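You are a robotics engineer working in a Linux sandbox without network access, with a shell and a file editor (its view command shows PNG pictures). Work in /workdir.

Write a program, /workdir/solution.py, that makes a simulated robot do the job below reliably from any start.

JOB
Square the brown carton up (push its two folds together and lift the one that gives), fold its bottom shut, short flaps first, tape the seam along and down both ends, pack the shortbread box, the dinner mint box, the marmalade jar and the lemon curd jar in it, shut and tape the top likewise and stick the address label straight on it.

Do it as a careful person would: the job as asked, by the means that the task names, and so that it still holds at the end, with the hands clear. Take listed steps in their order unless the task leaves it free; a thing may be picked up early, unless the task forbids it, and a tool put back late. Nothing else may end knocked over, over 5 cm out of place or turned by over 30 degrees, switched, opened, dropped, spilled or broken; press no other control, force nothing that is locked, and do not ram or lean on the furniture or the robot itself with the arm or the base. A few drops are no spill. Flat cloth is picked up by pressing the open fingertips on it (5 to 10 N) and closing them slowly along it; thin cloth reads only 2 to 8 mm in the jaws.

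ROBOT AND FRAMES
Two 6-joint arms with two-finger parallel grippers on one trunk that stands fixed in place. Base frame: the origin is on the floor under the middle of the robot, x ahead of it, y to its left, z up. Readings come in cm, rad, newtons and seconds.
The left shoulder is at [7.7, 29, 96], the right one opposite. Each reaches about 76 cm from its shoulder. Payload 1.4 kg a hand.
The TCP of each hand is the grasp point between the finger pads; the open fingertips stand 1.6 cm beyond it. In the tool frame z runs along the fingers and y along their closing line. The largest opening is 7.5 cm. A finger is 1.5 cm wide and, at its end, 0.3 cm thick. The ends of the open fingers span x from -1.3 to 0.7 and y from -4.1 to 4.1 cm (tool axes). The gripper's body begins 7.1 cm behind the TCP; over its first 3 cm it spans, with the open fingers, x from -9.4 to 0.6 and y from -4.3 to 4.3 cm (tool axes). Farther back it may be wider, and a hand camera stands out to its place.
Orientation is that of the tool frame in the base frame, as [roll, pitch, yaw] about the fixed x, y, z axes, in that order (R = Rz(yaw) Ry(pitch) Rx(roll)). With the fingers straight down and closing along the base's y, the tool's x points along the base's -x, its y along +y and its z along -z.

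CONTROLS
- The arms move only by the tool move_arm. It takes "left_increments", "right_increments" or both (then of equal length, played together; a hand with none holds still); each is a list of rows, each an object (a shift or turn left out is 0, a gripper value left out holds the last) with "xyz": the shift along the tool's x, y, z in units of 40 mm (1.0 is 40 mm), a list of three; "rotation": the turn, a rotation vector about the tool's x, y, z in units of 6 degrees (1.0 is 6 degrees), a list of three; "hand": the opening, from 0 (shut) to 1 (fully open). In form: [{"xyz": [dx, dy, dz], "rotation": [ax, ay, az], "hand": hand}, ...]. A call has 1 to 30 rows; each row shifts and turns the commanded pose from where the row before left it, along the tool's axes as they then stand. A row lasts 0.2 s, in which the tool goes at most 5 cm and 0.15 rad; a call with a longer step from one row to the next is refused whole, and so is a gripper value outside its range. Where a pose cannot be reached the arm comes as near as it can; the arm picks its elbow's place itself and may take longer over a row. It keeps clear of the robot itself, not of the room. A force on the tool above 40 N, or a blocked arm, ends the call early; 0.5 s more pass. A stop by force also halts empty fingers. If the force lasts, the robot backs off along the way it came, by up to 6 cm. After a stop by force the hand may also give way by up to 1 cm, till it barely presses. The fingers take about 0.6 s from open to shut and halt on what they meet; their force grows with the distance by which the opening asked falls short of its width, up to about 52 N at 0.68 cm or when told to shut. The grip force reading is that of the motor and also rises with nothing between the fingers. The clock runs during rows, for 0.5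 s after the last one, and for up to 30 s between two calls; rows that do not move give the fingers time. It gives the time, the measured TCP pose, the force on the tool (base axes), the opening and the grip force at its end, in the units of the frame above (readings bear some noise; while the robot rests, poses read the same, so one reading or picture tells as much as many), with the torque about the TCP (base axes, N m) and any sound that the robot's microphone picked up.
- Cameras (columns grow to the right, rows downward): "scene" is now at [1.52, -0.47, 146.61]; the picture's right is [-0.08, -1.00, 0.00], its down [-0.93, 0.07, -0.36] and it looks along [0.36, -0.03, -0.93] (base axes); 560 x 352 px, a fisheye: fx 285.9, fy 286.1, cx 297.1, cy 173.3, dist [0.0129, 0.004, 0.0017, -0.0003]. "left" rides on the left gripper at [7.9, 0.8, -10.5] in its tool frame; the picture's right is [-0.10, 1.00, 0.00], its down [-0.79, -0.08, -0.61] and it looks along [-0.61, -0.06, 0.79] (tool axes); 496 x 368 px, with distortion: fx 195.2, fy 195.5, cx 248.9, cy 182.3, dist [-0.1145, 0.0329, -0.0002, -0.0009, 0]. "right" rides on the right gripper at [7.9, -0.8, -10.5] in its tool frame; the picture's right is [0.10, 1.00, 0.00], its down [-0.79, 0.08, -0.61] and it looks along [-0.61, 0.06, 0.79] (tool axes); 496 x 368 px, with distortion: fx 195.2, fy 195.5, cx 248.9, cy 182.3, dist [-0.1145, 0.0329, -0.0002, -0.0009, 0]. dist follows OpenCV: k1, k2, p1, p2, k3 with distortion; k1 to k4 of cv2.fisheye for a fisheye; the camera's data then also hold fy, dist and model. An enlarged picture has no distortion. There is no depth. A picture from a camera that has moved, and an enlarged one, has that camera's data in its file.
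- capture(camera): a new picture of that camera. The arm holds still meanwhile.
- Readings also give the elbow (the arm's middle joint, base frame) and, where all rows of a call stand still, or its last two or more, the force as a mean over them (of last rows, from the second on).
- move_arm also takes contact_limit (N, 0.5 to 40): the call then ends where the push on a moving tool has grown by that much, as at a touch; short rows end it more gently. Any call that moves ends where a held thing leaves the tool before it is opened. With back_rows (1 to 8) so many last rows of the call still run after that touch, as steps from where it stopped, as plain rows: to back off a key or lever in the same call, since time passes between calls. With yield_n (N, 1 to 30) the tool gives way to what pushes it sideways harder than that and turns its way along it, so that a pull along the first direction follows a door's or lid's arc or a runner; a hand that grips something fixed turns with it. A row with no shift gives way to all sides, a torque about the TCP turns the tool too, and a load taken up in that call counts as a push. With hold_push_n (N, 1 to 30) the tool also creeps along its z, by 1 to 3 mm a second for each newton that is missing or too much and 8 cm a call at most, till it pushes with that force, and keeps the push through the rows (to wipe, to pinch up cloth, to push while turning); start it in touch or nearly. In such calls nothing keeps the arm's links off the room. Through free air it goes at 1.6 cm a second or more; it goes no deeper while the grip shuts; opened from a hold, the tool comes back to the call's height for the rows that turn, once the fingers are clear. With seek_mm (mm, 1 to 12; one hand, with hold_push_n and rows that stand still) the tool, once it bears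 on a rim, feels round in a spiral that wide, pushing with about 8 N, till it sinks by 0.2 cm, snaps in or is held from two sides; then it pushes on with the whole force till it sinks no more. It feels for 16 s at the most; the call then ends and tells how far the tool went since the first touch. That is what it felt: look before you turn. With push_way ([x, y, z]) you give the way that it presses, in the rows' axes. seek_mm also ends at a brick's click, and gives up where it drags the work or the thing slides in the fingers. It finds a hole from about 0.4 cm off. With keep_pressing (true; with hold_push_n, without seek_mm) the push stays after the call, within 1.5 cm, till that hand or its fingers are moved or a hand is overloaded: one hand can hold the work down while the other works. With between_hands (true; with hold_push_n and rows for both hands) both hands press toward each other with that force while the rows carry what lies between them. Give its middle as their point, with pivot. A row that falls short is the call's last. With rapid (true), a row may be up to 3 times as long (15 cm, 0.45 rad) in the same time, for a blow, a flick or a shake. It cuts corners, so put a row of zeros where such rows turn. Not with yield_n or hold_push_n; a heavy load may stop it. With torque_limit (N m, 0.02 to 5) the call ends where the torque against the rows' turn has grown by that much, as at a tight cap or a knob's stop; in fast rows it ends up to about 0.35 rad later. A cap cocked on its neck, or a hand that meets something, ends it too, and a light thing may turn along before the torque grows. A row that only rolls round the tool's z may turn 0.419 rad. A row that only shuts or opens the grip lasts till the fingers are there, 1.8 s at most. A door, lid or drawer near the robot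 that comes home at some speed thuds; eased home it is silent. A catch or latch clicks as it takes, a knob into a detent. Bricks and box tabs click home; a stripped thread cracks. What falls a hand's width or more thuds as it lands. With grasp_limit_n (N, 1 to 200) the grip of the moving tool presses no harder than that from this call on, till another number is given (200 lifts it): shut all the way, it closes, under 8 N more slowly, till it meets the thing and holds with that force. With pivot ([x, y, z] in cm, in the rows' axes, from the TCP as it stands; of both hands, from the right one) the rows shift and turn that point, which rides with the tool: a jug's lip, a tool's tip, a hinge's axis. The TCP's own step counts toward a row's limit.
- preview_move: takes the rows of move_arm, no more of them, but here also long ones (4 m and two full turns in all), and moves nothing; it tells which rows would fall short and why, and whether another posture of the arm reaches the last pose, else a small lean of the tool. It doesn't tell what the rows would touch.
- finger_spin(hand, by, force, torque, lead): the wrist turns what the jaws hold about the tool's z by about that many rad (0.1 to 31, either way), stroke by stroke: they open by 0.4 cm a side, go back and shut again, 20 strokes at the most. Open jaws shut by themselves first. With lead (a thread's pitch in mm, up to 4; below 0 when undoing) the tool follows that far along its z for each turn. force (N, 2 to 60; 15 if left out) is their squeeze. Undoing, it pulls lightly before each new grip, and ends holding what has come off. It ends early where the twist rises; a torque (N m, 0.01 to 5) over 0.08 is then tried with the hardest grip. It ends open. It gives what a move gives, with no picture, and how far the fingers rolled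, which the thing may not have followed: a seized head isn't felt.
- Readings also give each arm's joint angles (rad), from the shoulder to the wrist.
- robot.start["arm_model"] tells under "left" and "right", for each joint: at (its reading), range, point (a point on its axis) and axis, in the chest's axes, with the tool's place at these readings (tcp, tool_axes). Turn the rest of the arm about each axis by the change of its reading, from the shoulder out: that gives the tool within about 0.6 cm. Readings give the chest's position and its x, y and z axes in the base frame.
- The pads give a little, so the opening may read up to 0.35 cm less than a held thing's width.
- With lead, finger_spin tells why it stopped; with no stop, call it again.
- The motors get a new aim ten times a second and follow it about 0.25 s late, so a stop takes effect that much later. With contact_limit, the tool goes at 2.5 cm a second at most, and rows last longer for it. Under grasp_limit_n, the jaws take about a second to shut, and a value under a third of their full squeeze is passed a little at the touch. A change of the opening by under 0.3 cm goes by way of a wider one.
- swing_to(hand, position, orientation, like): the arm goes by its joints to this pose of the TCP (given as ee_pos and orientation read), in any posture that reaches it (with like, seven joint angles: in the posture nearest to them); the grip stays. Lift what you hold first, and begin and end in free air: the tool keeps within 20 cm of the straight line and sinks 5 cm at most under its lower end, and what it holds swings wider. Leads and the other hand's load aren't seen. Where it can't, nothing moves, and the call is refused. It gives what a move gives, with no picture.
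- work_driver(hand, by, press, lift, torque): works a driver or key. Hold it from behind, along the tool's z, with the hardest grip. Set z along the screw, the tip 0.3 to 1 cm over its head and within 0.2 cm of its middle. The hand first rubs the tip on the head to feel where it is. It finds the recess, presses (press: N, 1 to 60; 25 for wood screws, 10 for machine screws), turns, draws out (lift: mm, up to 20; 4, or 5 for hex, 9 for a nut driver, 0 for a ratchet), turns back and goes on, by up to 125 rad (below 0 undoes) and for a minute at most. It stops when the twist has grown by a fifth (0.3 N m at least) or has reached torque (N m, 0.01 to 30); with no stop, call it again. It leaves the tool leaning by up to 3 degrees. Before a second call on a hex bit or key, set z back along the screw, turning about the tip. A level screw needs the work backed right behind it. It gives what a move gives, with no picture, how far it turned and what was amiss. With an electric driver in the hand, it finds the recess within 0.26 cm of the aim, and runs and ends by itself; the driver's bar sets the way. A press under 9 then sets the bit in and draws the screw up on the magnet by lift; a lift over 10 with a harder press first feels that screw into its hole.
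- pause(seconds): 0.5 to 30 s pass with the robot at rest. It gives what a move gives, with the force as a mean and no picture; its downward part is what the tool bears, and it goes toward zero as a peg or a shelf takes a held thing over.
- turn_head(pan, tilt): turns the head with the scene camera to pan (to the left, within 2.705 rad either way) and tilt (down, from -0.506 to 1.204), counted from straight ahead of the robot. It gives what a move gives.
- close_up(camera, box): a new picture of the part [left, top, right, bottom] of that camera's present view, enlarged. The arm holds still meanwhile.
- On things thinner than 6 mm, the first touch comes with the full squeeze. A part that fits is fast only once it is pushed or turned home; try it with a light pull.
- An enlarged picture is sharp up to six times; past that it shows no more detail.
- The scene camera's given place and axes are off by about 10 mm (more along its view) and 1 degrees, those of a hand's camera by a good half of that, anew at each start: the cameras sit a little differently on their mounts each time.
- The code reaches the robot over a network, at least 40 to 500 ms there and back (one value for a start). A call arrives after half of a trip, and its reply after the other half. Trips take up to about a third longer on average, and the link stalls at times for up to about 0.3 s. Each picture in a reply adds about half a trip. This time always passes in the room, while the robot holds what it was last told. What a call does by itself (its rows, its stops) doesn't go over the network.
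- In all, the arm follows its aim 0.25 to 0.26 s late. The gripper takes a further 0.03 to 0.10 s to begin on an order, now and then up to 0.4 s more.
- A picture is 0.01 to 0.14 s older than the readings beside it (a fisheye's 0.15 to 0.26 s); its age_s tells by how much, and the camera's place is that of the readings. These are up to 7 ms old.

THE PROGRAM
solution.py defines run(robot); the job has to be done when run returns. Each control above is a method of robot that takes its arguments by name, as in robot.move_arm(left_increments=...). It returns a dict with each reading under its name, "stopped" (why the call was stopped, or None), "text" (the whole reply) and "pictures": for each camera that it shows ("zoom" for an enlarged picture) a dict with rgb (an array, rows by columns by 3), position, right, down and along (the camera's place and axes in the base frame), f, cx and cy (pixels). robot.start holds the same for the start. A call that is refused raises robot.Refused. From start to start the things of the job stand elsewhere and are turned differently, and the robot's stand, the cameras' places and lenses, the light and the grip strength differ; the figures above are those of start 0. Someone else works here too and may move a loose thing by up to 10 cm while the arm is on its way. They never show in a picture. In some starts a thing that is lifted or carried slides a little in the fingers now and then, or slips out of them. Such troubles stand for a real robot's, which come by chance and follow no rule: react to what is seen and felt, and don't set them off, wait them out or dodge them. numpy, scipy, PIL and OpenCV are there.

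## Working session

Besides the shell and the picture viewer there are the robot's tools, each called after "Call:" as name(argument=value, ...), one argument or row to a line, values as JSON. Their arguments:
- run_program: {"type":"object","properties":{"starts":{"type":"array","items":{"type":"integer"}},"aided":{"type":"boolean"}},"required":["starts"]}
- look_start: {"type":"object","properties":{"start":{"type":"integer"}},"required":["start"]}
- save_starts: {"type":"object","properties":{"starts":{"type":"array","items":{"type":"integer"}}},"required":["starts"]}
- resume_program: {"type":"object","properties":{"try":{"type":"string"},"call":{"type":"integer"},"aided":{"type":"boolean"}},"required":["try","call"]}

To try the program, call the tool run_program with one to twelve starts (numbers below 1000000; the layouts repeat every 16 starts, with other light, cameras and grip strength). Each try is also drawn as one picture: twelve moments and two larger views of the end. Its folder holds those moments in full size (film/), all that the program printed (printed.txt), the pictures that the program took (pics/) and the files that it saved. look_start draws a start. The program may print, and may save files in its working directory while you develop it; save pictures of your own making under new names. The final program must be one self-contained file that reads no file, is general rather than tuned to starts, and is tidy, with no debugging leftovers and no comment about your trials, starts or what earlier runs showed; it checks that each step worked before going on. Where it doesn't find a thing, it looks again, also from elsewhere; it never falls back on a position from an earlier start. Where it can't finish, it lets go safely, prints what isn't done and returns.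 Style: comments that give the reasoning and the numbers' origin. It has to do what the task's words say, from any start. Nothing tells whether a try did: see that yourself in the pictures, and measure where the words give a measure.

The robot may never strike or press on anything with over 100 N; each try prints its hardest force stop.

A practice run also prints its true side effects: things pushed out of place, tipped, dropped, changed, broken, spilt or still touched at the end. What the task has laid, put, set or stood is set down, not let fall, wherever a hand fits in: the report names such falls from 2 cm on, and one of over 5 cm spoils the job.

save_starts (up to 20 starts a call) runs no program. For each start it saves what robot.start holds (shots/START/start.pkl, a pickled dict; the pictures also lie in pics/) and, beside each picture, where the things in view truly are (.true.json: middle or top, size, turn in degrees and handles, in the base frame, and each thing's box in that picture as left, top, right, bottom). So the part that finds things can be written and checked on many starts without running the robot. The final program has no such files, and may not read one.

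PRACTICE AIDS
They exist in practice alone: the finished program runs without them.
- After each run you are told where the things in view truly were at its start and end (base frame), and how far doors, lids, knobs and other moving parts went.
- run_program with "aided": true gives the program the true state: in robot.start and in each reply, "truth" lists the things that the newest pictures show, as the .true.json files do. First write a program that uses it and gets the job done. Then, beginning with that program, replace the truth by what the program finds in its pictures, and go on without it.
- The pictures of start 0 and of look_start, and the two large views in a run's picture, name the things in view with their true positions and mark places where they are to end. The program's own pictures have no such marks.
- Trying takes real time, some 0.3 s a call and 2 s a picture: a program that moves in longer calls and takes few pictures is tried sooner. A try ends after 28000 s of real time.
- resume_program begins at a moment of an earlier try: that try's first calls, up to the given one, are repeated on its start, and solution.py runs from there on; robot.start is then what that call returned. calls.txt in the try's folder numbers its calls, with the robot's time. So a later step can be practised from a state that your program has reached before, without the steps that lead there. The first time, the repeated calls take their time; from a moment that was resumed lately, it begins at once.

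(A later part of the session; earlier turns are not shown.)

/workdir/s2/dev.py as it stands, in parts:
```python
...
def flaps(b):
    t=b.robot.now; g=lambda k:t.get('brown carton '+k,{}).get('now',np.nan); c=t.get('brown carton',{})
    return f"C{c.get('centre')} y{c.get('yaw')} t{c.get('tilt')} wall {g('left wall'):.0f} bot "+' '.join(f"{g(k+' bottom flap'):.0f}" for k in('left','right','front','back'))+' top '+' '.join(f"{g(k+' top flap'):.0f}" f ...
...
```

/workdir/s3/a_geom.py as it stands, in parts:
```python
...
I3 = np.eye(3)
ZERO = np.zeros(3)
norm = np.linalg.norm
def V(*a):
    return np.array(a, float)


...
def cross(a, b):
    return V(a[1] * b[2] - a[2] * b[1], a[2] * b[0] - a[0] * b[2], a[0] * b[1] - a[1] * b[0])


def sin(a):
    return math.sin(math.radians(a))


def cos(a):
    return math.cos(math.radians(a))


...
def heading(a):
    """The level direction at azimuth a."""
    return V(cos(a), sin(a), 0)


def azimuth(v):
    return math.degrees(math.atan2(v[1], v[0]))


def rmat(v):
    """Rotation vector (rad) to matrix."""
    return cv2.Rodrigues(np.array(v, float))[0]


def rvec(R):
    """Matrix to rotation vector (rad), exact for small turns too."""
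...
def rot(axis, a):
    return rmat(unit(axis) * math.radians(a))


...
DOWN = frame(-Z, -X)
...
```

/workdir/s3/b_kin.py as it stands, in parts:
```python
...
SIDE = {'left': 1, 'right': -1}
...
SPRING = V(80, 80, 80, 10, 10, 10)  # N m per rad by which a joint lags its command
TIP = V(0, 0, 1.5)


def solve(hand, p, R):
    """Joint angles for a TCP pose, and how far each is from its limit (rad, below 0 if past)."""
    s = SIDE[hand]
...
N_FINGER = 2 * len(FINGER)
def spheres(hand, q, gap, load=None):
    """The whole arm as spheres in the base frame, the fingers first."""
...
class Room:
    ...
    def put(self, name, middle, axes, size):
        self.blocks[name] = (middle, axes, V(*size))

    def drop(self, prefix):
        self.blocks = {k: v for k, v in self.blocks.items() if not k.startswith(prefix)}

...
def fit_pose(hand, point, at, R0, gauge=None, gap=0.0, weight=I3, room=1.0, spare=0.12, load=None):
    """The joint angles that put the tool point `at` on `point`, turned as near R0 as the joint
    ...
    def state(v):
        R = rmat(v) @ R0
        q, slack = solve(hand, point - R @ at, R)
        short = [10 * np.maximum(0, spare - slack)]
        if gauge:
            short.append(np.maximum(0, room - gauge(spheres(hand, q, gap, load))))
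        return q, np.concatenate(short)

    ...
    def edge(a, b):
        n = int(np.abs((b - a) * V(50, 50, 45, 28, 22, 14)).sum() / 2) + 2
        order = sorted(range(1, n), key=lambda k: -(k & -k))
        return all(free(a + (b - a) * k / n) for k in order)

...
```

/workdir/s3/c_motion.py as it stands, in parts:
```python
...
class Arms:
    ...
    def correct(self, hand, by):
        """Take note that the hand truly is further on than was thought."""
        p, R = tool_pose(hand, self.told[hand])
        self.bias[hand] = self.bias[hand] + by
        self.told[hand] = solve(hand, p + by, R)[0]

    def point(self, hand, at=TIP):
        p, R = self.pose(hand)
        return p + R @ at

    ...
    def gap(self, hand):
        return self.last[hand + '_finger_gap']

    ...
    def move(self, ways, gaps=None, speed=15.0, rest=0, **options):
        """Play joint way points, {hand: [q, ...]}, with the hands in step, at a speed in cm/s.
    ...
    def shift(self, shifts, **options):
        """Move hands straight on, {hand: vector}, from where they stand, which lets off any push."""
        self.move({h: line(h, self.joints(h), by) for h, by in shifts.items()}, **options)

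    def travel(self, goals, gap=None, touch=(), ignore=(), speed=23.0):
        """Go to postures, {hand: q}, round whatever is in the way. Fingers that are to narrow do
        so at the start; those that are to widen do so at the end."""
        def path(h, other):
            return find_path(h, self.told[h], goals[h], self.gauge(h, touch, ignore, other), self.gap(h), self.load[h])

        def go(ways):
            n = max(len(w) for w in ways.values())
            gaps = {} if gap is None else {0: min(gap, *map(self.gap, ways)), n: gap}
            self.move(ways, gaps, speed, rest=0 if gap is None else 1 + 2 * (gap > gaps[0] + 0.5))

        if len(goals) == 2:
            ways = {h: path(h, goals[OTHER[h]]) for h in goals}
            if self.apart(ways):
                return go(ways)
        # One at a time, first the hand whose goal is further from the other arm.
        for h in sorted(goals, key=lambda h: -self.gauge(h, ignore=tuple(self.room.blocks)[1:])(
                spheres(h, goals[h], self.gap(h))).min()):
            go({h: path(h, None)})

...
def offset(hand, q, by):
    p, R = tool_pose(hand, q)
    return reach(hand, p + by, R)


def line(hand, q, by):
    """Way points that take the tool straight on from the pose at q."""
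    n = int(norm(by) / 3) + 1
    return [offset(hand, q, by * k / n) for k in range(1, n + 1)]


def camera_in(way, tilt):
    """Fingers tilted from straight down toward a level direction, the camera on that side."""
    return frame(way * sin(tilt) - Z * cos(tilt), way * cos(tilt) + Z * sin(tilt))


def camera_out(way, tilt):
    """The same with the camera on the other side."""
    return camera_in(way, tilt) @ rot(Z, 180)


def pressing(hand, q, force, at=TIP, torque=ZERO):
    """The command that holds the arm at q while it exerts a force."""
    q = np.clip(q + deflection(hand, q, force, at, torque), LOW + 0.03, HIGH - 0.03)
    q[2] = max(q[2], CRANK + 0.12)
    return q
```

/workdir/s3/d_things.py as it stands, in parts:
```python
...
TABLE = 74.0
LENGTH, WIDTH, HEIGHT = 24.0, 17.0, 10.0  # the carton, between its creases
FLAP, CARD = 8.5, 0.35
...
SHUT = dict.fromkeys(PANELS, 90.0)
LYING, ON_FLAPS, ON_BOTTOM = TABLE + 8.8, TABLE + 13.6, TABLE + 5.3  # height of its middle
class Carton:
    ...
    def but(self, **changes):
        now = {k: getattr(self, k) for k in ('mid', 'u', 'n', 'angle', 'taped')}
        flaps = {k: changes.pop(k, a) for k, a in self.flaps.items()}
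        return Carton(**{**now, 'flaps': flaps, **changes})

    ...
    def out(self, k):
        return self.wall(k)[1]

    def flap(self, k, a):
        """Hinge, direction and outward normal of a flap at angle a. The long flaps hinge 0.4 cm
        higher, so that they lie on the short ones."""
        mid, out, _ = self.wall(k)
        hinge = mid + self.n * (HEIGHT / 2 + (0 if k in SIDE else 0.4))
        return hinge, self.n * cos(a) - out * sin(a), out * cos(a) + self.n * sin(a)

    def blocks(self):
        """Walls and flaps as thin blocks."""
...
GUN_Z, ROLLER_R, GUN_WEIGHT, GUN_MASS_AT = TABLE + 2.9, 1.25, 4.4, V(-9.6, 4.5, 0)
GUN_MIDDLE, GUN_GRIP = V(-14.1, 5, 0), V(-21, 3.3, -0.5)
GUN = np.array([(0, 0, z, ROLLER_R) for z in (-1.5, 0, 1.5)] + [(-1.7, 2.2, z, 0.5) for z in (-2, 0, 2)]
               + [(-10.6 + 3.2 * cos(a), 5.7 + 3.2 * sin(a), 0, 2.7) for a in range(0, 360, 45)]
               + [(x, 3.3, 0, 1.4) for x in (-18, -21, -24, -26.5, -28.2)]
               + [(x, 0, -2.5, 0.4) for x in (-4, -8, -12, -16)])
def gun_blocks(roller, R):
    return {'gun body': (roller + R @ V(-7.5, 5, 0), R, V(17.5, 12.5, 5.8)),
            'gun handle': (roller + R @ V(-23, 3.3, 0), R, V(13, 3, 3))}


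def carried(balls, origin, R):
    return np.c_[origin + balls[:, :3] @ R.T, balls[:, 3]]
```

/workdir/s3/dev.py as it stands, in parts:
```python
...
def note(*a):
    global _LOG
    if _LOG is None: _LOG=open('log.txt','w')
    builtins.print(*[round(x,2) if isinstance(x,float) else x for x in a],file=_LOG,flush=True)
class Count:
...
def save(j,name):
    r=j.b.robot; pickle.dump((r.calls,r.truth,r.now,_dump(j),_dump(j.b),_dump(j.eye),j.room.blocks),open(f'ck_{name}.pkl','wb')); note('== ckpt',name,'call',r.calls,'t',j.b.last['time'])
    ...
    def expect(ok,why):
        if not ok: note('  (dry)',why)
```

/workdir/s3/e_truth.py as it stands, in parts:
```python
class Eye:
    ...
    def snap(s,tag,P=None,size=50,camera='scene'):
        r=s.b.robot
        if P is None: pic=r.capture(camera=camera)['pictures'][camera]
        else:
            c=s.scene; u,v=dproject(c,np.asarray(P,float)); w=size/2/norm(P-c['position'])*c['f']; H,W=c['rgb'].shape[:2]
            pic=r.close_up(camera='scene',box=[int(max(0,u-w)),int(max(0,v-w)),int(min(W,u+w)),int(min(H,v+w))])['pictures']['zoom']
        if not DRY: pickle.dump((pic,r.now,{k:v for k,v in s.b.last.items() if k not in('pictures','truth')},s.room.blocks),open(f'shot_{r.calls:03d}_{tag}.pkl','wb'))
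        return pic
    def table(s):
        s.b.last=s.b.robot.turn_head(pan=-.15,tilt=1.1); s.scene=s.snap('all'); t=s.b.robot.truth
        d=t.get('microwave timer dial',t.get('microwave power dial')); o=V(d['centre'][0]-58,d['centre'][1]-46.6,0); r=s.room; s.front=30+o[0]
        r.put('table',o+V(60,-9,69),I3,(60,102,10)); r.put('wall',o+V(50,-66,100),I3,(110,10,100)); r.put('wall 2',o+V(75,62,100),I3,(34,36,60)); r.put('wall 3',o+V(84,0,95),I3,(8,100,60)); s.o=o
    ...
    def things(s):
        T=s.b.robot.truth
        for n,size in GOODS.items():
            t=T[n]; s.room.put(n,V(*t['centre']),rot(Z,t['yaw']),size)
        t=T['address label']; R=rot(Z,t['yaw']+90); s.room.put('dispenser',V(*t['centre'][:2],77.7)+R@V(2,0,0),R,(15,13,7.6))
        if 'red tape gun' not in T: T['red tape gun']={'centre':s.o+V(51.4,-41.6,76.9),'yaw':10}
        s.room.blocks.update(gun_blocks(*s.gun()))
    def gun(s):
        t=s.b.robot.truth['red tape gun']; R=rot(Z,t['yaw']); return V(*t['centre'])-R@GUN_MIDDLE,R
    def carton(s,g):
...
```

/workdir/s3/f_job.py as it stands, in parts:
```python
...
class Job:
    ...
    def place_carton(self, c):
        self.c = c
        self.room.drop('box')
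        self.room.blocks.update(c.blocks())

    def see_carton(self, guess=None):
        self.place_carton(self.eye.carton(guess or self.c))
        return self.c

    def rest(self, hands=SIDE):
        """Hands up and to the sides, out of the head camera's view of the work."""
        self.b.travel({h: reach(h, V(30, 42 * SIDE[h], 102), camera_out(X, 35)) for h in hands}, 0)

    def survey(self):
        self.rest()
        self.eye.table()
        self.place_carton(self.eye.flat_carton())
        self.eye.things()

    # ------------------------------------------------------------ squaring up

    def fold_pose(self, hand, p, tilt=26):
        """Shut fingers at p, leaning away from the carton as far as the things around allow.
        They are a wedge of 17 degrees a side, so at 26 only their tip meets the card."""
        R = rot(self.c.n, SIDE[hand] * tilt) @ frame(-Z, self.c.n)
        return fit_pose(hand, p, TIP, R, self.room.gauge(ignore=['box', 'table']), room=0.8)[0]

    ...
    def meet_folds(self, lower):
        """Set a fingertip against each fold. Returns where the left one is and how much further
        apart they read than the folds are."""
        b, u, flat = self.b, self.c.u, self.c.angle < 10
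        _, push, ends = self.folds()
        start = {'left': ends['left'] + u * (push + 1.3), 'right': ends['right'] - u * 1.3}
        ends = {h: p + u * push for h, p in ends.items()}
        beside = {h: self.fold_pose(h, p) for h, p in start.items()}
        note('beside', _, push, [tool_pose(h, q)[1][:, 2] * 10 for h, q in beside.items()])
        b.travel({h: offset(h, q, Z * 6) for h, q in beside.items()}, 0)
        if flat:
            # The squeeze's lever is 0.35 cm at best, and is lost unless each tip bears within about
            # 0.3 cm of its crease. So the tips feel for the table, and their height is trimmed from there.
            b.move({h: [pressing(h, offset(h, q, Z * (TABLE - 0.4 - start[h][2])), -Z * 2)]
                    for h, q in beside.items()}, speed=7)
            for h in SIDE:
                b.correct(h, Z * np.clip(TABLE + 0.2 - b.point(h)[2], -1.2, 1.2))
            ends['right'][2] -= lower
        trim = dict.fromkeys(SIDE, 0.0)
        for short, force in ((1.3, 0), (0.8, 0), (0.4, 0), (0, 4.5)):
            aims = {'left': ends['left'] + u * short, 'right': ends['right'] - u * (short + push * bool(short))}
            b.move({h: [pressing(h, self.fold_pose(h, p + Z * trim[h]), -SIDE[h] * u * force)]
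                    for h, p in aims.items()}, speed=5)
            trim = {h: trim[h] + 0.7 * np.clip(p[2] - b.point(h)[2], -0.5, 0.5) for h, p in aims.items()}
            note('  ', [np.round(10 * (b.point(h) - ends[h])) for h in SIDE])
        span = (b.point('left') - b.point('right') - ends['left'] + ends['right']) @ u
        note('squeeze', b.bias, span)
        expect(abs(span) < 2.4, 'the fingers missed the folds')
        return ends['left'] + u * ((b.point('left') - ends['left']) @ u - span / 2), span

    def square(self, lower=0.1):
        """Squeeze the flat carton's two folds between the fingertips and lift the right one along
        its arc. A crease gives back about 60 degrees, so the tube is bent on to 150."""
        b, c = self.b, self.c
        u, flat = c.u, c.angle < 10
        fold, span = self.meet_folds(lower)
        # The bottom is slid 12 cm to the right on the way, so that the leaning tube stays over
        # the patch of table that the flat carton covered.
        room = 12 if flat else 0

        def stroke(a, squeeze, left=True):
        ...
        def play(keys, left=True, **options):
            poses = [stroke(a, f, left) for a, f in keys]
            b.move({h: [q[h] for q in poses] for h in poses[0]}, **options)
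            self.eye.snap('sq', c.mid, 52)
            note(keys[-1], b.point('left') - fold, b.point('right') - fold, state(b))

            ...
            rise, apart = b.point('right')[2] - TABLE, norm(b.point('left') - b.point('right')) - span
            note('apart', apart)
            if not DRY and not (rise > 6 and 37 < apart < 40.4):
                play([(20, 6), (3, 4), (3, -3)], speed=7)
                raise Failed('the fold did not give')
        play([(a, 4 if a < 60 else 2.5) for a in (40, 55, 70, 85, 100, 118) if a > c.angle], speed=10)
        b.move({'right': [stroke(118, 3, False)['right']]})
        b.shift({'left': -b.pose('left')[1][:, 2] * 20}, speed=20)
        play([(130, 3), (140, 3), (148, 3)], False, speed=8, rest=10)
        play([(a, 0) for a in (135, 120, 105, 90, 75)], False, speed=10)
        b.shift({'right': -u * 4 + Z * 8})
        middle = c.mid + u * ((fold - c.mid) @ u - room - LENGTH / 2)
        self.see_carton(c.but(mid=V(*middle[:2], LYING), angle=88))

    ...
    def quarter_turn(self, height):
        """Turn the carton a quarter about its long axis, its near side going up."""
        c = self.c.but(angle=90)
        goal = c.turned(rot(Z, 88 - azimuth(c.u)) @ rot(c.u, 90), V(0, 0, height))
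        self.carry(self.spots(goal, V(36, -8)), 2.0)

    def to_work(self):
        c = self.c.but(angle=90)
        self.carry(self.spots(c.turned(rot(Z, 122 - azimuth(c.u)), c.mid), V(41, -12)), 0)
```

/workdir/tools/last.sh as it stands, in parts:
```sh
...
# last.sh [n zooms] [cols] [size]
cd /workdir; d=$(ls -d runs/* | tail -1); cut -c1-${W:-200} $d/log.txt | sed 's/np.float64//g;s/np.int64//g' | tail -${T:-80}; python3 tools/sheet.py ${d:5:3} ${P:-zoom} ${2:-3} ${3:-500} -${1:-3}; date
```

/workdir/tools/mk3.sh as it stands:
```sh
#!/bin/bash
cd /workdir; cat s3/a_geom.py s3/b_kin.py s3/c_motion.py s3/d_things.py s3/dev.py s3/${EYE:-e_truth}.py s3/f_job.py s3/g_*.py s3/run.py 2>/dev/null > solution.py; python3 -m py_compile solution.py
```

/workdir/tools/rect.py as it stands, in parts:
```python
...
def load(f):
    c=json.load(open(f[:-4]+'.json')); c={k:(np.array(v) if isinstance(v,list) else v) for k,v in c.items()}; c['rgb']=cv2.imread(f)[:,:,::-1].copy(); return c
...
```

```bash
cd /workdir; ls exp | tr '\n' ' '; cat exp/e34.py; echo ----; cat exp/e35.py
```

```text
boxlib.py e1.py e10.py e11.py e12.py e13.py e14.py e15.py e16.py e17.py e18.py e19.py e2.py e20.py e21.py e22.py e23.py e24.py e25.py e26.py e27.py e28.py e29.py e3.py e30.py e31.py e32.py e33.py e34.py e35.py e36.py e4.py e5.py e6.py e7.py e8.py e9.py gun2.py gunlib.py sqlib.py def side(b,c,z,F=0,go=False):
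    h='left'; R=IN(heading(-110),60); p=c.c+c.u*8+c.w*6.5+Z*(z+.7)
    q,sh=fit_pose(h,p,TIP,R)
    both(b,c,{h:pressing(h,q,-F*Z)},go,0); print('side',z,F,round(sh,2),flaps(b),b.point(h)-p)
def run(robot):
    b,v=restore(robot,'033','hold'); gun=getgun(v); c=truebox(b,92.6,((40.15,-13.85),111))
    if os.environ.get('DRY'):
        gun.M=frame(V(.11,-.01,-.99),V(.99,.08,.11)); gun.o=V(20.06,4.85,1.5)
    st=lambda *a,**k: gstep(b,c,gun,*a,**k)
    st('go',-17,0,110); st('go',-16,-5,110); st('go',-15,-5,110); st('touch',-13.6,-5,110,2); st('press',-13.6,-5,110,5.5)
    st('up',-13.6,-3,108,5.5,1); st('up',-13.6,-1,103,5.5,1); st('free',-13.8,-.8,103,0,0); st('edge',-13.6,1.8,90); st('edge',-11.3,2.1,78); st('top',-11.2,1.5,78,0,-2);st('top',-11,1.5,78,.5,-6,pic=24)
    st('top',-8,1.5,78,1,-8); st('top',-3,1.5,80,1,-8,pic=30)
    save(b,'half',c=c.__dict__,gun=gun.__dict__)
    c.put(b.room,left=90,right=90,far=90,near=90)
    b.move({'left':[offset('left',b.joints('left'),Z*4)]}); side(b,c,3,go=True); side(b,c,0,4); side(b,c,0,15)
    st('top',3,1.5,78,1,-8); st('top',8,1.5,72,1,-7);  st('top',11,1.5,68,0,-6)
    save(b,'far',c=c.__dict__,gun=gun.__dict__)
    st('free',11,1.8,68); st('edge',13.6,1.8,58); st('edge',13.9,-.8,50); st('wall',13.6,-.9,50,-2); st('wall',13.6,-1,50,-5.5); b.robot.capture(camera='left')
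    st('down',13.6,-3,50,-5.5,-1); st('down',13.6,-5,50,-5.5,-1)
    save(b,'low',c=c.__dict__,gun=gun.__dict__)
    for a in range(56,85,6):
        st('tilt',13.6,-5,a,-5)
        if 'snap' in str(b.last.get('heard')): break
    st('free',15,-5,70); st('away',17,-3,70); st('away',17,6,85); st('away',-20,8,100)
    b.move({'left':[offset('left',b.joints('left'),Z*6)]})
    lookfrom(b,'left',c.c+c.u*32-c.w*0+Z*10,c.c+c.u*12); zoom(b,c.c,36)
----
def run(robot):
    b,v=restore(robot,'038','far'); gun=getgun(v); c=getc(v)
    st=lambda *a,**k: gstep(b,c,gun,*a,**k)
    S=np.vstack([spheres('right',gun.q(c.c+c.u*u+Z*z,upright(c.u,a),c.u*F),2,b.load['right']) for u,z,a,F in((13.6,1.8,58,0),(13.9,-1,54,0),(13.6,-5,54,0),(13.6,-5,54,-5),(13.6,-1,54,-5))])
    h='left'; p=c.c+c.u*6+c.w*7+Z*.7
    q,sh=fit_pose(h,p,TIP,IN(heading(-120),70),b.room.gauge(touch=['box'],others=S),room=4.5); print(sh,q,whois(b,h,q,0,touch=['box']),b.room.gauge(touch=['box'],others=S)(spheres(h,q,0))[N_FINGER:].min())
    b.move({h:[offset(h,b.joints(h),Z*3),offset(h,q,Z*3),pressing(h,q,-4*Z)]}); b.move({h:[pressing(h,q,-14*Z)]})
    st('free',11,1.8,68); st('edge',13.6,1.8,58); st('edge',13.9,-.8,54); st('wall',13.6,-.9,54,-2); st('wall',13.6,-1,54,-5.5); b.robot.capture(camera='left')
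    st('down',13.6,-3,54,-5.5,-1); st('down',13.6,-5,54,-5.5,-1)
    for a in range(60,95,6):
        st('tilt',13.6,-5,a,-5)
        if 'snap' in str(b.last.get('heard')): break
    st('free',15,-5,70); st('away',17,-3,70); st('away',17,6,85); st('away',-20,8,100)
    b.move({'left':[offset('left',b.joints('left'),Z*6)]})
    lookfrom(b,'left',c.c+c.u*32-c.w*0+Z*10,c.c+c.u*12+Z*3); zoom(b,c.c,36)
```

```bash
cd /workdir; python3 - <<'E'
p='s3/f_job.py'; s=open(p).read()
a=s.index("        if flat:\n            # The squeeze's lever"); b=s.index("    def square(self")
s=s[:a]+'''        if flat:
            # The squeeze's lever is 0.35 cm at best, and is lost unless each tip bears within about
            # 0.3 cm of its crease. So the tips feel for the table, and their height is trimmed from there.
            b.feel({h: offset(h, q, Z * (TABLE + 1.5 - start[h][2])) for h, q in beside.items()}, -Z, 3.2)
            for h in SIDE:
                b.correct(h, Z * (TABLE + 0.2 - b.point(h)[2]))
            ends['right'][2] -= lower
        trim = dict.fromkeys(SIDE, 0.0)
        for short in np.arange(1.3, -1.8, -0.42):
            aims = {'left': ends['left'] + u * short,
                    'right': ends['right'] - u * (short + push * max(short, 0) / 1.3)}
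            b.move({h: [self.fold_pose(h, p + Z * trim[h])] for h, p in aims.items()}, speed=6)
            span = (b.point('left') - b.point('right') - ends['left'] + ends['right']) @ u
            note('  ', round(short, 1), [np.round(10 * (b.point(h) - ends[h])) for h in SIDE])
            if short < 0.5 and span - 2 * short > 1.3:
                break
            if short > -0.3:
                trim = {h: trim[h] + 0.5 * np.clip(p[2] - b.point(h)[2], -0.4, 0.4) for h, p in aims.items()}
        note('squeeze', b.bias, span)
        expect(-2 < span < 1.6, 'the fingers missed the folds')
        return ends['left'] + u * ((b.point('left') - ends['left']) @ u - span / 2), span

'''+s[b:]
s=s.replace("play([(130, 3), (140, 3), (148, 3)], False, speed=8, rest=10)","play([(130, 3), (142, 3)], False, speed=8, rest=15)")
s=s.replace("A crease gives back about 60 degrees, so the tube is bent on to 150.","A crease gives back about 45 degrees, so the tube is bent on to 135, where it stops.")
open(p,'w').write(s)
p='s3/c_motion.py'; s=open(p).read()
s=s.replace('''    def travel(self''','''    def feel(self, starts, way, far, step=0.4):
        """From postures {hand: q}, step each hand along a direction till it lags: it has met something.
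        The force reading is too coarse for a light touch, but the joints give, and that shows."""
        self.move({h: [offset(h, q, -way * step), q] for h, q in starts.items()}, speed=8)
        origin = {h: self.point(h) @ way for h in starts}
        for k in range(1, int(far / step) + 1):
            self.move({h: [offset(h, starts[h], way * step * k)] for h in origin}, speed=5)
            note('   feel', k, [round(step * k - self.point(h) @ way + o, 2) for h, o in origin.items()])
            origin = {h: o for h, o in origin.items() if step * k - (self.point(h) @ way - o) < 0.5}
            if not origin:
                return
        expect(False, 'nothing was felt where it should be')

    def travel(self''')
open(p,'w').write(s)
E
cat > s3/g_1flaps.py <<'E'

    # ------------------------------------------------------------ the flaps

    def fold_short(self, over):
        """Both hands fold the end flaps in together, so that the light carton stays put. A crease
        gives back about 45 degrees, so they are bent on past shut, to the angle `over`."""
        b, c = self.b, self.c

        def pose(hand, a, off=0.45, force=0.0):
            hinge, along, normal = c.flap(hand, a)
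            R = camera_out(-c.out(hand), np.interp(a, (0, 90, 150), (55, 42, 25)))
            q = fit_pose(hand, hinge + along * 6.1 + normal * off, TIP, R, weight=np.array([normal, c.w, 8 * along]))[0]
            return pressing(hand, q, -normal * force)

        b.travel({h: pose(h, c.flaps[h], 3) for h in SIDE}, 5)
        b.move({h: [pose(h, c.flaps[h])] + [pose(h, a, force=np.interp(k, (0, 5), (2, 4.5)))
                                            for k, a in enumerate(np.linspace(c.flaps[h], over, 7)[1:])]
                for h in SIDE}, speed=9, rest=8)
        self.eye.snap('short', c.at(), 44)
        note('short', over, state(b))
        b.move({h: [pose(h, over - 30), pose(h, over - 55, 1.5), pose(h, over - 75, 4)] for h in SIDE}, speed=12)
        self.place_carton(c.but(left=over - 45, right=over - 45))

    def edge_pose(self, k, a, up=0.0, down=0.0, inward=0.0):
        """A hand's finger laid level across the top edge of a long flap at angle a. Bearing down on
        the edge and drawing it over keeps the carton from sliding, as a push from the side would not."""
        c, hand = self.c, 'left' if k == 'far' else 'right'
        hinge, along, _ = c.flap(k, a)
        way = -c.u * SIDE[hand] * cos(40) - c.out(k) * sin(40)
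        q = fit_pose(hand, hinge + along * FLAP + c.u * SIDE[hand] * 7 + Z * up, FINGER_EDGE, camera_in(way, 40),
                     weight=np.array([6 * cross(way, Z), 2 * way, Z]))[0]
        return pressing(hand, q, -Z * down - c.out(k) * inward, FINGER_EDGE)

    def fold_long(self, k, hold_short):
        """Fold a long flap flat; it springs back to about 45 degrees. It would jam against the edges
        of the short flaps, so the right hand's finger, laid level, holds those down at first."""
        b, c = self.b, self.c
        hand, a0 = 'left' if k == 'far' else 'right', c.flaps[k]
        goals = {hand: self.edge_pose(k, a0, 4)}
        if hold_short:
            bar = fit_pose('right', c.at(0, -3, 0), FINGER_BAR, camera_in(c.u, 40),
                           weight=np.array([8 * c.w, 3 * c.u, 3 * Z]))[0]
            goals['right'] = offset('right', bar, Z * 6)
        b.travel(goals, 0)
        if hold_short:
            b.move({'right': [offset('right', bar, Z * 3), pressing('right', bar, -Z * 4, FINGER_BAR)]}, speed=8)
            self.eye.snap('bar', c.at(), 44)
            note('bar', state(b), b.point('right', FINGER_BAR) - c.at(0, -3, 0))
        b.move({hand: [self.edge_pose(k, a0, down=2), self.edge_pose(k, a0, down=8)]
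                + [self.edge_pose(k, a, 0, 9, 2) for a in (12, 25, 40) if a > a0]}, speed=8)
        self.eye.snap('long', c.at(), 44)
        note(k, 40, state(b), b.point(hand, FINGER_EDGE) - c.at())
        if hold_short:
            b.move({'right': line('right', bar, Z * 3 - c.u * 3) + [offset('right', bar, Z * 8 - c.u * 15)]}, speed=18)
        b.move({hand: [self.edge_pose(k, a, 0, 7) for a in (55, 70, 82, 90)]}, speed=8, rest=4)
        self.eye.snap('long', c.at(), 44)
        note(k, 90, state(b), b.point(hand, FINGER_EDGE) - c.at())
        b.move({hand: [self.edge_pose(k, 70, 0.5), self.edge_pose(k, 50, 1.5), self.edge_pose(k, 40, 5)]}, speed=12)
        self.place_carton(c.but(left=88, right=88, **{k: 45}))

    def fold_flaps(self, over):
        self.fold_short(over)
        self.see_carton()
        self.fold_long('far', True)
        self.rest(['left'])
        self.see_carton()
        self.fold_long('near', False)
        self.rest(['right'])
        self.see_carton()
E
cat > s3/g_2tape.py <<'E'

    # ------------------------------------------------------------ the tape gun

    def gun_grip(self, roller, R, backward):
        """The right hand's posture on the handle of the lying gun, and its shortfall. Taping needs the
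        hand the other way round (backward) than the wrist can take it where it lies at first."""
        turn = rot(Y, -12) @ rot(Z, 180) if backward else I3
        return fit_pose('right', roller + R @ GUN_GRIP, ZERO, R @ turn @ DOWN, weight=20 * I3)

    def place_gun(self, roller, R):
        self.gun = (roller, R)
        self.room.blocks.update(gun_blocks(roller, R))

    def hold_gun(self, roller, R):
        """Take note of where the gun is, in the axes of the hand that holds it."""
        p, tool = self.b.pose('right')
        self.held = (tool.T @ (roller - p), tool.T @ R)
        self.b.load['right'] = carried(GUN, *self.held)

    def gun_now(self):
        p, tool = self.b.pose('right')
        return p + tool @ self.held[0], tool @ self.held[1]

    def gun_pose(self, roller, R, push=ZERO, weight=GUN_WEIGHT):
        """The command that puts the held gun's roller at a point, bearing the gun and pushing."""
        at, axes = self.held
        q = fit_pose('right', roller, at, R @ axes.T, spare=0.08)[0]
        return pressing('right', q, push + Z * weight, at, cross(R @ GUN_MASS_AT, Z * weight) / 100)

    def take_gun(self, backward):
        b = self.b
        self.place_gun(*self.eye.gun())
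        roller, R = self.gun
        q = self.gun_grip(roller, R, backward)[0]
        b.travel({'right': offset('right', q, Z * 8)}, 6)
        b.move({'right': line('right', b.told['right'], -Z * 8)}, speed=9)
        b.grip('right', 0)
        note('gun gap', b.gap('right'))
        expect(1.5 < b.gap('right') < 3.8, 'the tape gun is not in the hand')
        self.room.drop('gun')
        self.hold_gun(roller, R)
        b.move({'right': [self.gun_pose(roller, R), self.gun_pose(roller + Z * 6, R)]}, speed=10)

    def lay_gun(self, roller, R):
        b = self.b
        b.travel({'right': self.gun_pose(roller + Z * 5, R)})
        self.see_held_gun()
        b.move({'right': [self.gun_pose(roller + Z * 1.5, R), self.gun_pose(roller, R),
                          self.gun_pose(roller - Z * 0.3, R, weight=0)]}, speed=5)
        b.grip('right', 6)
        b.load['right'] = None
        b.shift({'right': Z * 9})
        self.place_gun(roller, R)

    def see_held_gun(self):
        was = self.gun_now()
        roller, R = self.eye.held_gun(*was)
        self.hold_gun(roller, R)
        note('   gun off by', roller - was[0], np.degrees(rvec(R @ was[1].T)).round())
        return norm(roller - was[0])

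    def gun_stand(self):
        """A free place, well right of the carton, where the gun lies turned so that the hand can take it either way."""
        home, R0 = self.gun_home
        gauge, best = self.room.gauge(ignore=['gun', 'table']), (-99, None)
        for turn in range(20, 81, 6):
            R = rot(Z, turn) @ R0
            for dx in range(-16, 9, 3):
                for dy in range(-8, 13, 2):
                    roller = home + R0 @ GUN_MIDDLE + V(dx, dy, 0) - R @ GUN_MIDDLE
                    body = carried(GUN, roller, R)
                    if min(body[:, 0].min() - self.eye.front, body[:, 1].min() - self.eye.side) < 1:
                        continue
                    score = min(gauge(body).min(), 5) - 0.02 * turn - 0.1 * (roller + R @ GUN_MASS_AT)[1]
                    if score < best[0]:
                        continue
                    grip = R @ rot(Y, -12) @ rot(Z, 180) @ DOWN
                    q, slack = solve('right', roller + R @ GUN_GRIP, grip)
                    score += 40 * min(slack.min() - 0.2, 0) + min(gauge(spheres('right', q, 6)).min() - 3, 0) * 2
                    if score > best[0]:
                        best = (score, (roller, R))
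        note('stand', best[0], best[1][0], azimuth(best[1][1][:, 0]))
        return best[1]

    def turn_gun(self):
        self.take_gun(False)
        self.gun_home = self.gun
        self.lay_gun(*self.gun_stand())
        self.rest(['right'])

    # ------------------------------------------------------------ taping

    def shut_flaps(self):
        """The left hand's two fingertips take both long flaps down, closing as the flaps come together."""
        b, c = self.b, self.c
        a0 = min(max(c.flaps['far'], c.flaps['near'], 44), 80)

        def pose(z, force=0.0):
            q = fit_pose('left', c.at(7, 0, z), TIP, camera_out(-c.u, 40), weight=np.array([8 * c.u, c.w, 3 * Z]))[0]
            return pressing('left', q, -Z * force)

        top = 0.8 + 6.3 * cos(min(c.flaps['far'], c.flaps['near'], a0))
        b.travel({'left': pose(top + 5)}, 7.5)
        b.move({'left': [pose(top), pose(3.6, 4), pose(2.2, 6), pose(0.9, 8), pose(0.8, 15)]},
               {1: 6.3, 2: 5.1, 3: 4.6}, speed=5)
        self.place_carton(c.but(**SHUT))
        note('shut', b.point('left') - c.at(7), state(b))

    def taping_pose(self, u, z, lean, push=ZERO):
        """The roller over the seam, the handle `lean` degrees up from the way that the tape goes."""
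        c = self.c
        handle, side = c.u * cos(lean) + Z * sin(lean), cross(Z, c.u)
        return self.gun_pose(c.at(u, 0, z), np.column_stack([-handle, cross(handle, side), side]), push)

    def roll(self, *keys, speed=6, look=False):
        b, c = self.b, self.c
        b.move({'right': [self.taping_pose(*key) for key in keys]}, speed=speed)
        was = self.gun_now()
        true = self.eye.held_gun(*was)
        f = lambda p: V(*((p - c.at()) @ np.column_stack([c.u, c.w, Z])))
        note('roll', keys[-1][:3], 'read', f(was[0]), 'true', f(true[0]), 'rot',
             (np.degrees(rvec(true[1] @ was[1].T)) @ np.column_stack([c.u, c.w, Z])).round(), state(b)[2:70])
        if look:
            self.see_held_gun()

    def bear(self, way, at):
        """The roller has met the carton: along that direction it is at a known point."""
        roller, R = self.gun_now()
        self.hold_gun(roller + way * np.clip((at - roller) @ way, -1.5, 1.5), R)

    def hold_far_side(self, keys):
        """Move the left hand off the seam onto the far flap, clear of the gun's way from here on."""
        b, c = self.b, self.c
        sweep = np.vstack([spheres('right', self.taping_pose(*key), 2.5, b.load['right']) for key in keys])
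        gauge, options = self.room.gauge(touch=['box'], others=sweep), []
        for u in (4, 6.5, 9):
            for turn in (110, 125):
                q, short = fit_pose('left', c.at(u, 6.6, 0.9), TIP, camera_in(rot(Z, turn) @ c.u, 62))
                options.append((min(gauge(spheres('left', q, 0))[N_FINGER:].min(), 7) - 10 * short + 0.1 * u, u, q))
        score, _, q = max(options, key=lambda o: o[0])
        note('far side', score, _)
        b.shift({'left': Z * 3.5})
        b.travel({'left': offset('left', q, Z * 3)}, 0)
        b.move({'left': [pressing('left', q, -Z * 4), pressing('left', q, -Z * 14)]}, speed=8)

    def tape(self):
        """Roll one strip up the right end, along the seam and down the left end. The tape sticks
        where the roller presses with over 3 N, and the blade cuts it where it meets the card."""
        b = self.b
        self.take_gun(True)
        b.travel({'right': self.taping_pose(-19, 2, 110)})
        self.see_held_gun()
        self.shut_flaps()
        c = self.see_carton()
        save(self, 'hold%d' % c.taped)
        self.run_tape()

    def run_tape(self):
        b, c = self.b, self.c
        u, wall, top = c.u, LENGTH / 2 + CARD + ROLLER_R, 0.4 + ROLLER_R
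        self.roll((-17, -1, 110), (-16.5, -5, 110), look=True)
        self.roll((-15, -5, 110), look=True)
        # At the roller the arm gives 1 to 1.5 cm for each newton, so the push is only raised once
        # it is in touch, and is let off before each edge.
        self.roll((-wall, -5, 110, u * 2))
        self.bear(u, c.at(-wall))
        self.roll((-wall, -5, 110, u * 5.5), (-wall, -3, 108, u * 5.5 + Z), (-wall, -1.2, 103, u * 5.5 + Z))
        self.roll((-wall - 0.2, -0.8, 103), (-wall, top + 0.3, 90), (-11.3, top + 0.6, 78), look=True)
        self.roll((-11.1, top, 78, -Z * 2))
        self.bear(Z, c.at(z=top))
        self.roll((-11, top, 78, -Z * 6.5), (-8, top, 78, u - Z * 8), (-3, top, 80, u - Z * 8), look=True)
        along = [(3, top, 78, u - Z * 8), (8, top, 72, u - Z * 7), (10.8, top, 66, -Z * 6)]
        over = [(11, top + 0.3, 64), (wall, top + 0.3, 52), (wall + 0.4, -0.9, 42)]
        down = [(wall, -1, 42, -u * 5.5), (wall, -4.2, 42, -u * 5.5 - Z)]
        self.hold_far_side(along + over + down)
        self.roll(along[0], look=True)
        self.roll(*along[1:], look=True)
        save(self, 'far%d' % c.taped)
        self.roll(*over, look=True)
        self.roll((wall, -1, 42, -u * 2))
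        self.bear(u, c.at(wall))
        self.roll(*down)
        for lean in range(50, 85, 7):
            self.roll((wall, -4.2, lean, -u * 5))
            if 'snap' in str(b.last.get('heard')):
                break
        else:
            expect(False, 'the tape was not cut')
        self.roll((wall + 1.5, -4, lean), (wall + 3, -2, 70), (wall + 3, 7, 85), speed=12)
        b.travel({'right': self.taping_pose(-19, 8, 100)})
        b.shift({'left': Z * 5})
        self.rest(['left'])
        self.see_carton()
        self.lay_gun(*self.gun)
        self.rest(['right'])
E
python3 - <<'E'
p='/workdir/s3/b_kin.py'; s=open(p).read()
s=s.replace("TIP = V(0, 0, 1.5)\n","""TIP = V(0, 0, 1.5)
# On the fingers' sloping edge, which is level when they tilt by 40 degrees: a point 4 cm from
# the tip, and the point midway between tip and heel.
FINGER_EDGE, FINGER_BAR = V(-3.2, 0, -1.4), V(-5.05, 0, -2.05)
""")
open(p,'w').write(s)
p='/workdir/s3/e_truth.py'; s=open(p).read()
s=s.replace("s.front=30+o[0]","s.front=30+o[0]; s.side=-60+o[1]")
s=s.replace("""    def gun(s):
        t=""","""    def held_gun(s,G,R0):
        s.snap('gun',G+R0@V(-10,3,0),48)
        t=s.b.robot.now.get('red tape gun')
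        if DRY: return G,R0
        if t is None or 'handles' not in t: note('   (gun unseen)'); return G,R0
        c=V(*t['centre']); hd=V(*t['handles'][0])-c
        def f(v):
            R=rmat(v)@R0; e=heading(t['yaw']); hz=np.abs(R[2])@V(30.7,12.5,5.8)
            return np.r_[(R@V(-9.34,-1.7,0)-hd)/.05,(np.degrees(np.arccos(np.clip(R[2,2],-1,1)))-t['tilt'])/.3,cross(e,R[:,0])[2]/(.005*np.hypot(*R[:2,0])+1e-3),(hz-np.diff(t['foot_top_z']))/.1,v*.1]
        R=rmat(least_squares(f,np.zeros(3)).x)@R0
        return c-R@GUN_MIDDLE,R
    def gun(s,guess=None):
        if guess is not None:
            s.snap('gunlying',guess[0]+guess[1]@GUN_MIDDLE,48)
            if DRY or 'red tape gun' not in s.b.robot.now: note('   (gun unseen)'); return guess
        t=""")
s=s.replace("        s.room.blocks.update(gun_blocks(*s.gun()))\n","")
open(p,'w').write(s)
p='/workdir/s3/f_job.py'; s=open(p).read()
s=s.replace("        self.eye.things()\n","        self.eye.things()\n        self.place_gun(*self.eye.gun())\n")
open(p,'w').write(s)
p='/workdir/s3/g_2tape.py'; s=open(p).read()
s=s.replace("self.place_gun(*self.eye.gun())","self.place_gun(*self.eye.gun(self.gun))")
open(p,'w').write(s)
E
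cat > s3/run.py <<'E'
def run(robot):
    j=Job(Count(robot)); j.survey(); j.square(); save(j,'square')
    j.quarter_turn(ON_FLAPS); j.see_carton(); save(j,'stand')
    j.to_work(); j.see_carton(); save(j,'work')
    j.fold_flaps(135); save(j,'flaps0')
    j.turn_gun(); save(j,'gun')
    j.tape(); save(j,'taped0')
E
tools/mk3.sh; time python3 tools/dry3.py 0 2>&1 | tail -3; grep -v "feel\|roll\|gun off\|^   " tmp/log.txt | tail -22| cut -c1-150|sed 's/np.float64//g'
```

```text
  File "/workdir/solution.py", line 268, in find_path
    raise Failed(f'no free way for the {hand} arm')
sol.Failed: no free way for the left arm
carry [ 44.  -12.   87.6] 122 [0.25, 0.23]
clamped [array([-0.5,  9.1,  2.4]), array([ -2. , -10.2,   0.9])] | CNone yNone tNone wall 2 bot 0 -0 0 0 top 0 nan nan nan
carried [array([-4.3,  7.3,  5.4]), array([ 4.4, -7.5,  0.9])] | CNone yNone tNone wall 2 bot 0 -0 0 0 top 0 nan nan nan
== ckpt work call 47 t 73.8
short 135 | CNone yNone tNone wall 2 bot 0 -0 0 0 top 0 nan nan nan
bar | CNone yNone tNone wall 2 bot 0 -0 0 0 top 0 nan nan nan [ 0.1 -0.4 -1.2]
far 40 | CNone yNone tNone wall 2 bot 0 -0 0 0 top 0 nan nan nan [-2.5  8.6  2.6]
far 90 | CNone yNone tNone wall 2 bot 0 -0 0 0 top 0 nan nan nan [-4.3  7.4 -3. ]
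near 40 | CNone yNone tNone wall 2 bot 0 -0 0 0 top 0 nan nan nan [ 0.9 -8.4  3.8]
near 90 | CNone yNone tNone wall 2 bot 0 -0 0 0 top 0 nan nan nan [ 2.6 -6.8 -2.4]
== ckpt flaps0 call 74 t 136.0
gun gap 0.0
  (dry) the tape gun is not in the hand
stand 6.79 [ 58.2 -33.9  76.9] 42.0
== ckpt gun call 85 t 153.8
gun gap 0.0
  (dry) the tape gun is not in the hand
shut [-5.   5.4 -7.2] | CNone yNone tNone wall 2 bot 0 -0 0 0 top 0 nan nan nan
== ckpt hold0 call 95 t 179.4
far side 4.35 9
== ckpt far0 call 122 t 209.8
  (dry) the tape was not cut
real	0m13.461s
user	0m13.373s
sys	0m0.095s
```

```bash
cd /workdir; cat >> s3/dev.py <<'E'
    def pressing(h,q,*a,**k): return q
E
tools/mk3.sh; for i in 0 6; do python3 tools/dry3.py $i 2>&1 | tail -2;  grep "far side\|stand " tmp/log.txt; done
```

```text
dry ok 239 s 101 calls
== ckpt stand call 42 t 61.2
stand 6.9 [ 58.2 -33.9  76.9] 42.0
far side 3.24 9
dry ok 235 s 98 calls
== ckpt stand call 41 t 59.8
stand 7.87 [ 53.7 -35.4  76.9] 36.0
far side 3.75 9
```

Call:
run_program(
  starts=[0,6],
  aided=true,
)

```text
start 0: the program crashed; ended at 207 s after 119 calls; force stops 0; side effects: gift carton back bottom is still touched; gift tape gun is still touched; picture: runs/046_start0/film.png
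truly, at the start (base frame, cm): shortbread box middle [65.5, 14.0, 75.8], turned 95.0 degrees; brown carton inside top [43.0, 0.0, 82.8], turned -90.0 degrees; dinner mint box middle [66.2, -5.2, 75.5], turned 116.0 degrees; marmalade jar middle [49.9, 34.3, 77.0], turned 111.0 degrees; lemon curd jar middle [41.6, 35.6, 77.0], turned -94.0 degrees; address label middle [68.5, -23.5, 81.5], turned -90.0 degrees; brown carton left bottom flap middle [38.5, 3.5, 74.9], turned to 0.0 degrees (shut 90.0, open 0.0); brown carton front bottom flap middle [38.1, 0.0, 74.2], turned to 0.0 degrees (shut 90.0, open 0.0); brown carton left wall middle [47.5, 3.5, 74.9], turned to 2.0 degrees (shut 90.0, open 0.0); red tape gun middle [51.4, -41.6, 76.9], turned 10.0 degrees; brown carton right bottom flap middle [38.5, -20.5, 74.5], turned to -0.0 degrees (shut 90.0, open 0.0); brown carton left top flap middle [56.5, 3.5, 74.9], turned to 0.0 degrees (shut 90.0, open 0.0); brown carton back bottom flap middle [38.1, -17.0, 75.2], turned to 0.0 degrees (shut 90.0, open 0.0); brown carton back wall middle [47.5, -17.0, 75.2], turned to 178.0 degrees (shut 90.0, open 0.0); microwave timer dial middle [58.0, 46.6, 100.7], turned to 0.0 degrees (shut 0.0, open 300.0); microwave power dial middle [58.0, 46.6, 110.4], turned to 180.0 degrees (shut 0.0, open 180.0)
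truly, at the end (base frame, cm): brown carton middle [38.4, -15.9, 87.7], turned -62.0 degrees; shortbread box middle [65.5, 14.0, 75.8], turned 95.0 degrees; brown carton inside top [46.0, -11.8, 92.1], turned -62.0 degrees; marmalade jar middle [49.9, 34.3, 77.0], turned 111.0 degrees; lemon curd jar middle [41.6, 35.6, 77.0], turned -94.0 degrees; address label middle [68.5, -23.5, 81.5], turned -90.0 degrees; brown carton left bottom flap middle [42.4, -5.1, 92.3], turned to 90.0 degrees (shut 90.0, open 0.0); red tape gun middle [37.5, 4.8, 108.0], turned -62.0 degrees; brown carton back bottom flap middle [50.1, -10.2, 92.7], turned to 90.2 degrees (shut 90.0, open 0.0); brown carton left wall middle [40.5, -1.3, 87.6], turned to 88.4 degrees (shut 90.0, open 0.0); brown carton back wall middle [53.9, -8.2, 87.7], turned to 91.6 degrees (shut 90.0, open 0.0); brown carton front bottom flap middle [42.2, -13.9, 92.7], turned to 90.2 degrees (shut 90.0, open 0.0); brown carton left top flap middle [40.5, -1.3, 78.6], turned to 0.6 degrees (shut 90.0, open 0.0); brown carton back top flap middle [54.0, -8.2, 78.3], turned to -0.1 degrees (shut 90.0, open 0.0); brown carton front top flap middle [38.6, -15.8, 78.3], turned to 2.8 degrees (shut 90.0, open 0.0); label feeder middle [71.1, -23.5, 77.7], turned -90.0 degrees
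truly, parts that move: brown carton left bottom flap turns from 90 (shut) to 0 (open) degrees: 0 at the start, 0 to 155 on the way, 90 at the end; brown carton front bottom flap turns from 90 (shut) to 0 (open) degrees: 0 at the start, -1.3 to 90.3 on the way, 90.2 at the end; brown carton left wall turns from 90 (shut) to 0 (open) degrees: 2 at the start, 2 to 135 on the way, 88.4 at the end; brown carton right bottom flap turns from 90 (shut) to 0 (open) degrees: -0 at the start, -0 to 141.9 on the way, 90 at the end; brown carton left top flap turns from 90 (shut) to 0 (open) degrees: 0 at the start, 0 to 0.7 on the way, 0.6 at the end; brown carton back bottom flap turns from 90 (shut) to 0 (open) degrees: 0 at the start, -0.7 to 90.3 on the way, 90.2 at the end; brown carton back wall turns from 90 (shut) to 0 (open) degrees: 178 at the start, 45 to 178 on the way, 91.6 at the end; microwave timer dial turns from 0 (shut) to 300 (open) degrees: 0 at the start, 0 to 0 on the way, 0 at the end
Traceback (most recent call last):
  File "solution.py", line 1141, in run
    j.tape(); save(j,'taped0')
    ~~~~~~^^
  File "solution.py", line 1095, in tape
    self.run_tape()
    ~~~~~~~~~~~~~^^
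  File "solution.py", line 1118, in run_tape
    self.roll(*over, look=True)
    ~~~~~~~~~^^^^^^^^^^^^^^^^^^
  File "solution.py", line 1056, in roll
    b.move({'right': [self.taping_pose(*key) for key in keys]}, speed=speed)
    ~~~~~~^^^^^^^^^^^^^^^^^^^^^^^^^^^^^^^^^^^^^^^^^^^^^^^^^^^^^^^^^^^^^^^^^^
  File "solution.py", line 349, in move
    raise Stopped(self.last['stopped'] or 'a pose is out of reach')
<run_path>.Stopped: a pose is out of reach

start 6: the program crashed; ended at 164 s after 86 calls; force stops 0; side effects: none; picture: runs/046_start6/film.png
truly, at the start (base frame, cm): brown carton middle [42.5, 0.0, 74.2], turned -90.0 degrees; shortbread box middle [60.8, 22.1, 75.8], turned -116.0 degrees; brown carton inside top [38.0, 0.0, 82.8], turned -90.0 degrees; dinner mint box middle [62.2, 9.3, 75.5], turned -116.0 degrees; marmalade jar middle [32.8, 25.0, 77.0], turned 98.0 degrees; lemon curd jar middle [50.6, 20.5, 77.0], turned 170.0 degrees; address label middle [63.5, -23.5, 81.5], turned -90.0 degrees; brown carton back bottom flap middle [33.1, -17.0, 75.2], turned to 0.0 degrees (shut 90.0, open 0.0); brown carton front bottom flap middle [33.1, 0.0, 74.2], turned to 0.0 degrees (shut 90.0, open 0.0); brown carton back wall middle [42.5, -17.0, 75.2], turned to 178.0 degrees (shut 90.0, open 0.0); brown carton left bottom flap middle [33.5, 3.5, 74.9], turned to 0.0 degrees (shut 90.0, open 0.0); brown carton left wall middle [42.5, 3.5, 74.9], turned to 2.0 degrees (shut 90.0, open 0.0); microwave timer dial middle [53.0, 46.6, 100.7], turned to 0.0 degrees (shut 0.0, open 300.0); brown carton back top flap middle [51.9, -17.0, 75.2], turned to 0.0 degrees (shut 90.0, open 0.0); microwave power dial middle [53.0, 46.6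, 110.4], turned to 180.0 degrees (shut 0.0, open 180.0); brown carton front top flap middle [51.9, 0.0, 74.2], turned to 0.0 degrees (shut 90.0, open 0.0)
truly, at the end (base frame, cm): brown carton middle [30.3, -16.5, 87.6], turned -86.0 degrees; shortbread box middle [60.8, 22.1, 75.8], turned -116.0 degrees; brown carton inside top [39.0, -15.8, 92.1], turned -86.0 degrees; dinner mint box middle [62.2, 9.3, 75.5], turned -116.0 degrees; marmalade jar middle [32.8, 25.0, 77.0], turned 98.0 degrees; lemon curd jar middle [50.6, 20.5, 77.0], turned 170.0 degrees; address label middle [63.5, -23.5, 81.5], turned -90.0 degrees; brown carton right wall middle [40.0, -28.1, 87.6], turned to 88.8 degrees (shut 90.0, open 0.0); microwave timer dial middle [53.0, 46.6, 100.7], turned to 0.0 degrees (shut 0.0, open 300.0); brown carton right bottom flap middle [39.7, -23.9, 93.4], turned to 75.5 degrees (shut 90.0, open 0.0); red tape gun middle [45.2, -49.5, 76.9], turned 32.0 degrees; microwave power dial middle [53.0, 46.6, 110.4], turned to 180.0 degrees (shut 0.0, open 180.0); brown carton back bottom flap middle [47.3, -15.5, 97.0], turned to 4.8 degrees (shut 90.0, open 0.0); brown carton front bottom flap middle [30.4, -16.5, 97.0], turned to 1.0 degrees (shut 90.0, open 0.0); brown carton back wall middle [47.7, -15.4, 87.6], turned to 91.2 degrees (shut 90.0, open 0.0); microwave door middle [55.8, 69.6, 105.1], turned to 0.0 degrees (shut 0.0, open 100.0)
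truly, parts that move: brown carton back bottom flap turns from 90 (shut) to 0 (open) degrees: 0 at the start, -1.4 to 17.8 on the way, 4.8 at the end; brown carton front bottom flap turns from 90 (shut) to 0 (open) degrees: 0 at the start, -1.5 to 15.4 on the way, 1 at the end; brown carton back wall turns from 90 (shut) to 0 (open) degrees: 178 at the start, 45 to 178 on the way, 91.2 at the end; brown carton left bottom flap turns from 90 (shut) to 0 (open) degrees: 0 at the start, 0 to 148.9 on the way, 83.5 at the end; brown carton left wall turns from 90 (shut) to 0 (open) degrees: 2 at the start, 2 to 135 on the way, 88.8 at the end; microwave timer dial turns from 0 (shut) to 300 (open) degrees: 0 at the start, 0 to 0 on the way, 0 at the end; brown carton back top flap turns from 90 (shut) to 0 (open) degrees: 0 at the start, -7 to 6.8 on the way, 6.8 at the end; microwave power dial turns from 0 (shut) to 180 (open) degrees: 180 at the start, 180 to 180 on the way, 180 at the end
Traceback (most recent call last):
  File "solution.py", line 1141, in run
    j.tape(); save(j,'taped0')
    ~~~~~~^^
  File "solution.py", line 1090, in tape
    b.travel({'right': self.taping_pose(-19, 2, 110)})
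    ~~~~~~~~^^^^^^^^^^^^^^^^^^^^^^^^^^^^^^^^^^^^^^^^^^
  File "solution.py", line 390, in travel
    go({h: path(h, None)})
    ~~^^^^^^^^^^^^^^^^^^^^
  File "solution.py", line 381, in go
    self.move(ways, gaps, speed, rest=0 if gap is None else 1 + 2 * (gap > gaps[0] + 0.5))
    ~~~~~~~~~^^^^^^^^^^^^^^^^^^^^^^^^^^^^^^^^^^^^^^^^^^^^^^^^^^^^^^^^^^^^^^^^^^^^^^^^^^^^^
  File "solution.py", line 349, in move
    raise Stopped(self.last['stopped'] or 'a pose is out of reach')
<run_path>.Stopped: stopped in row 11 (right hand): the held thing left the tool; the commanded pose is now the measured one
```

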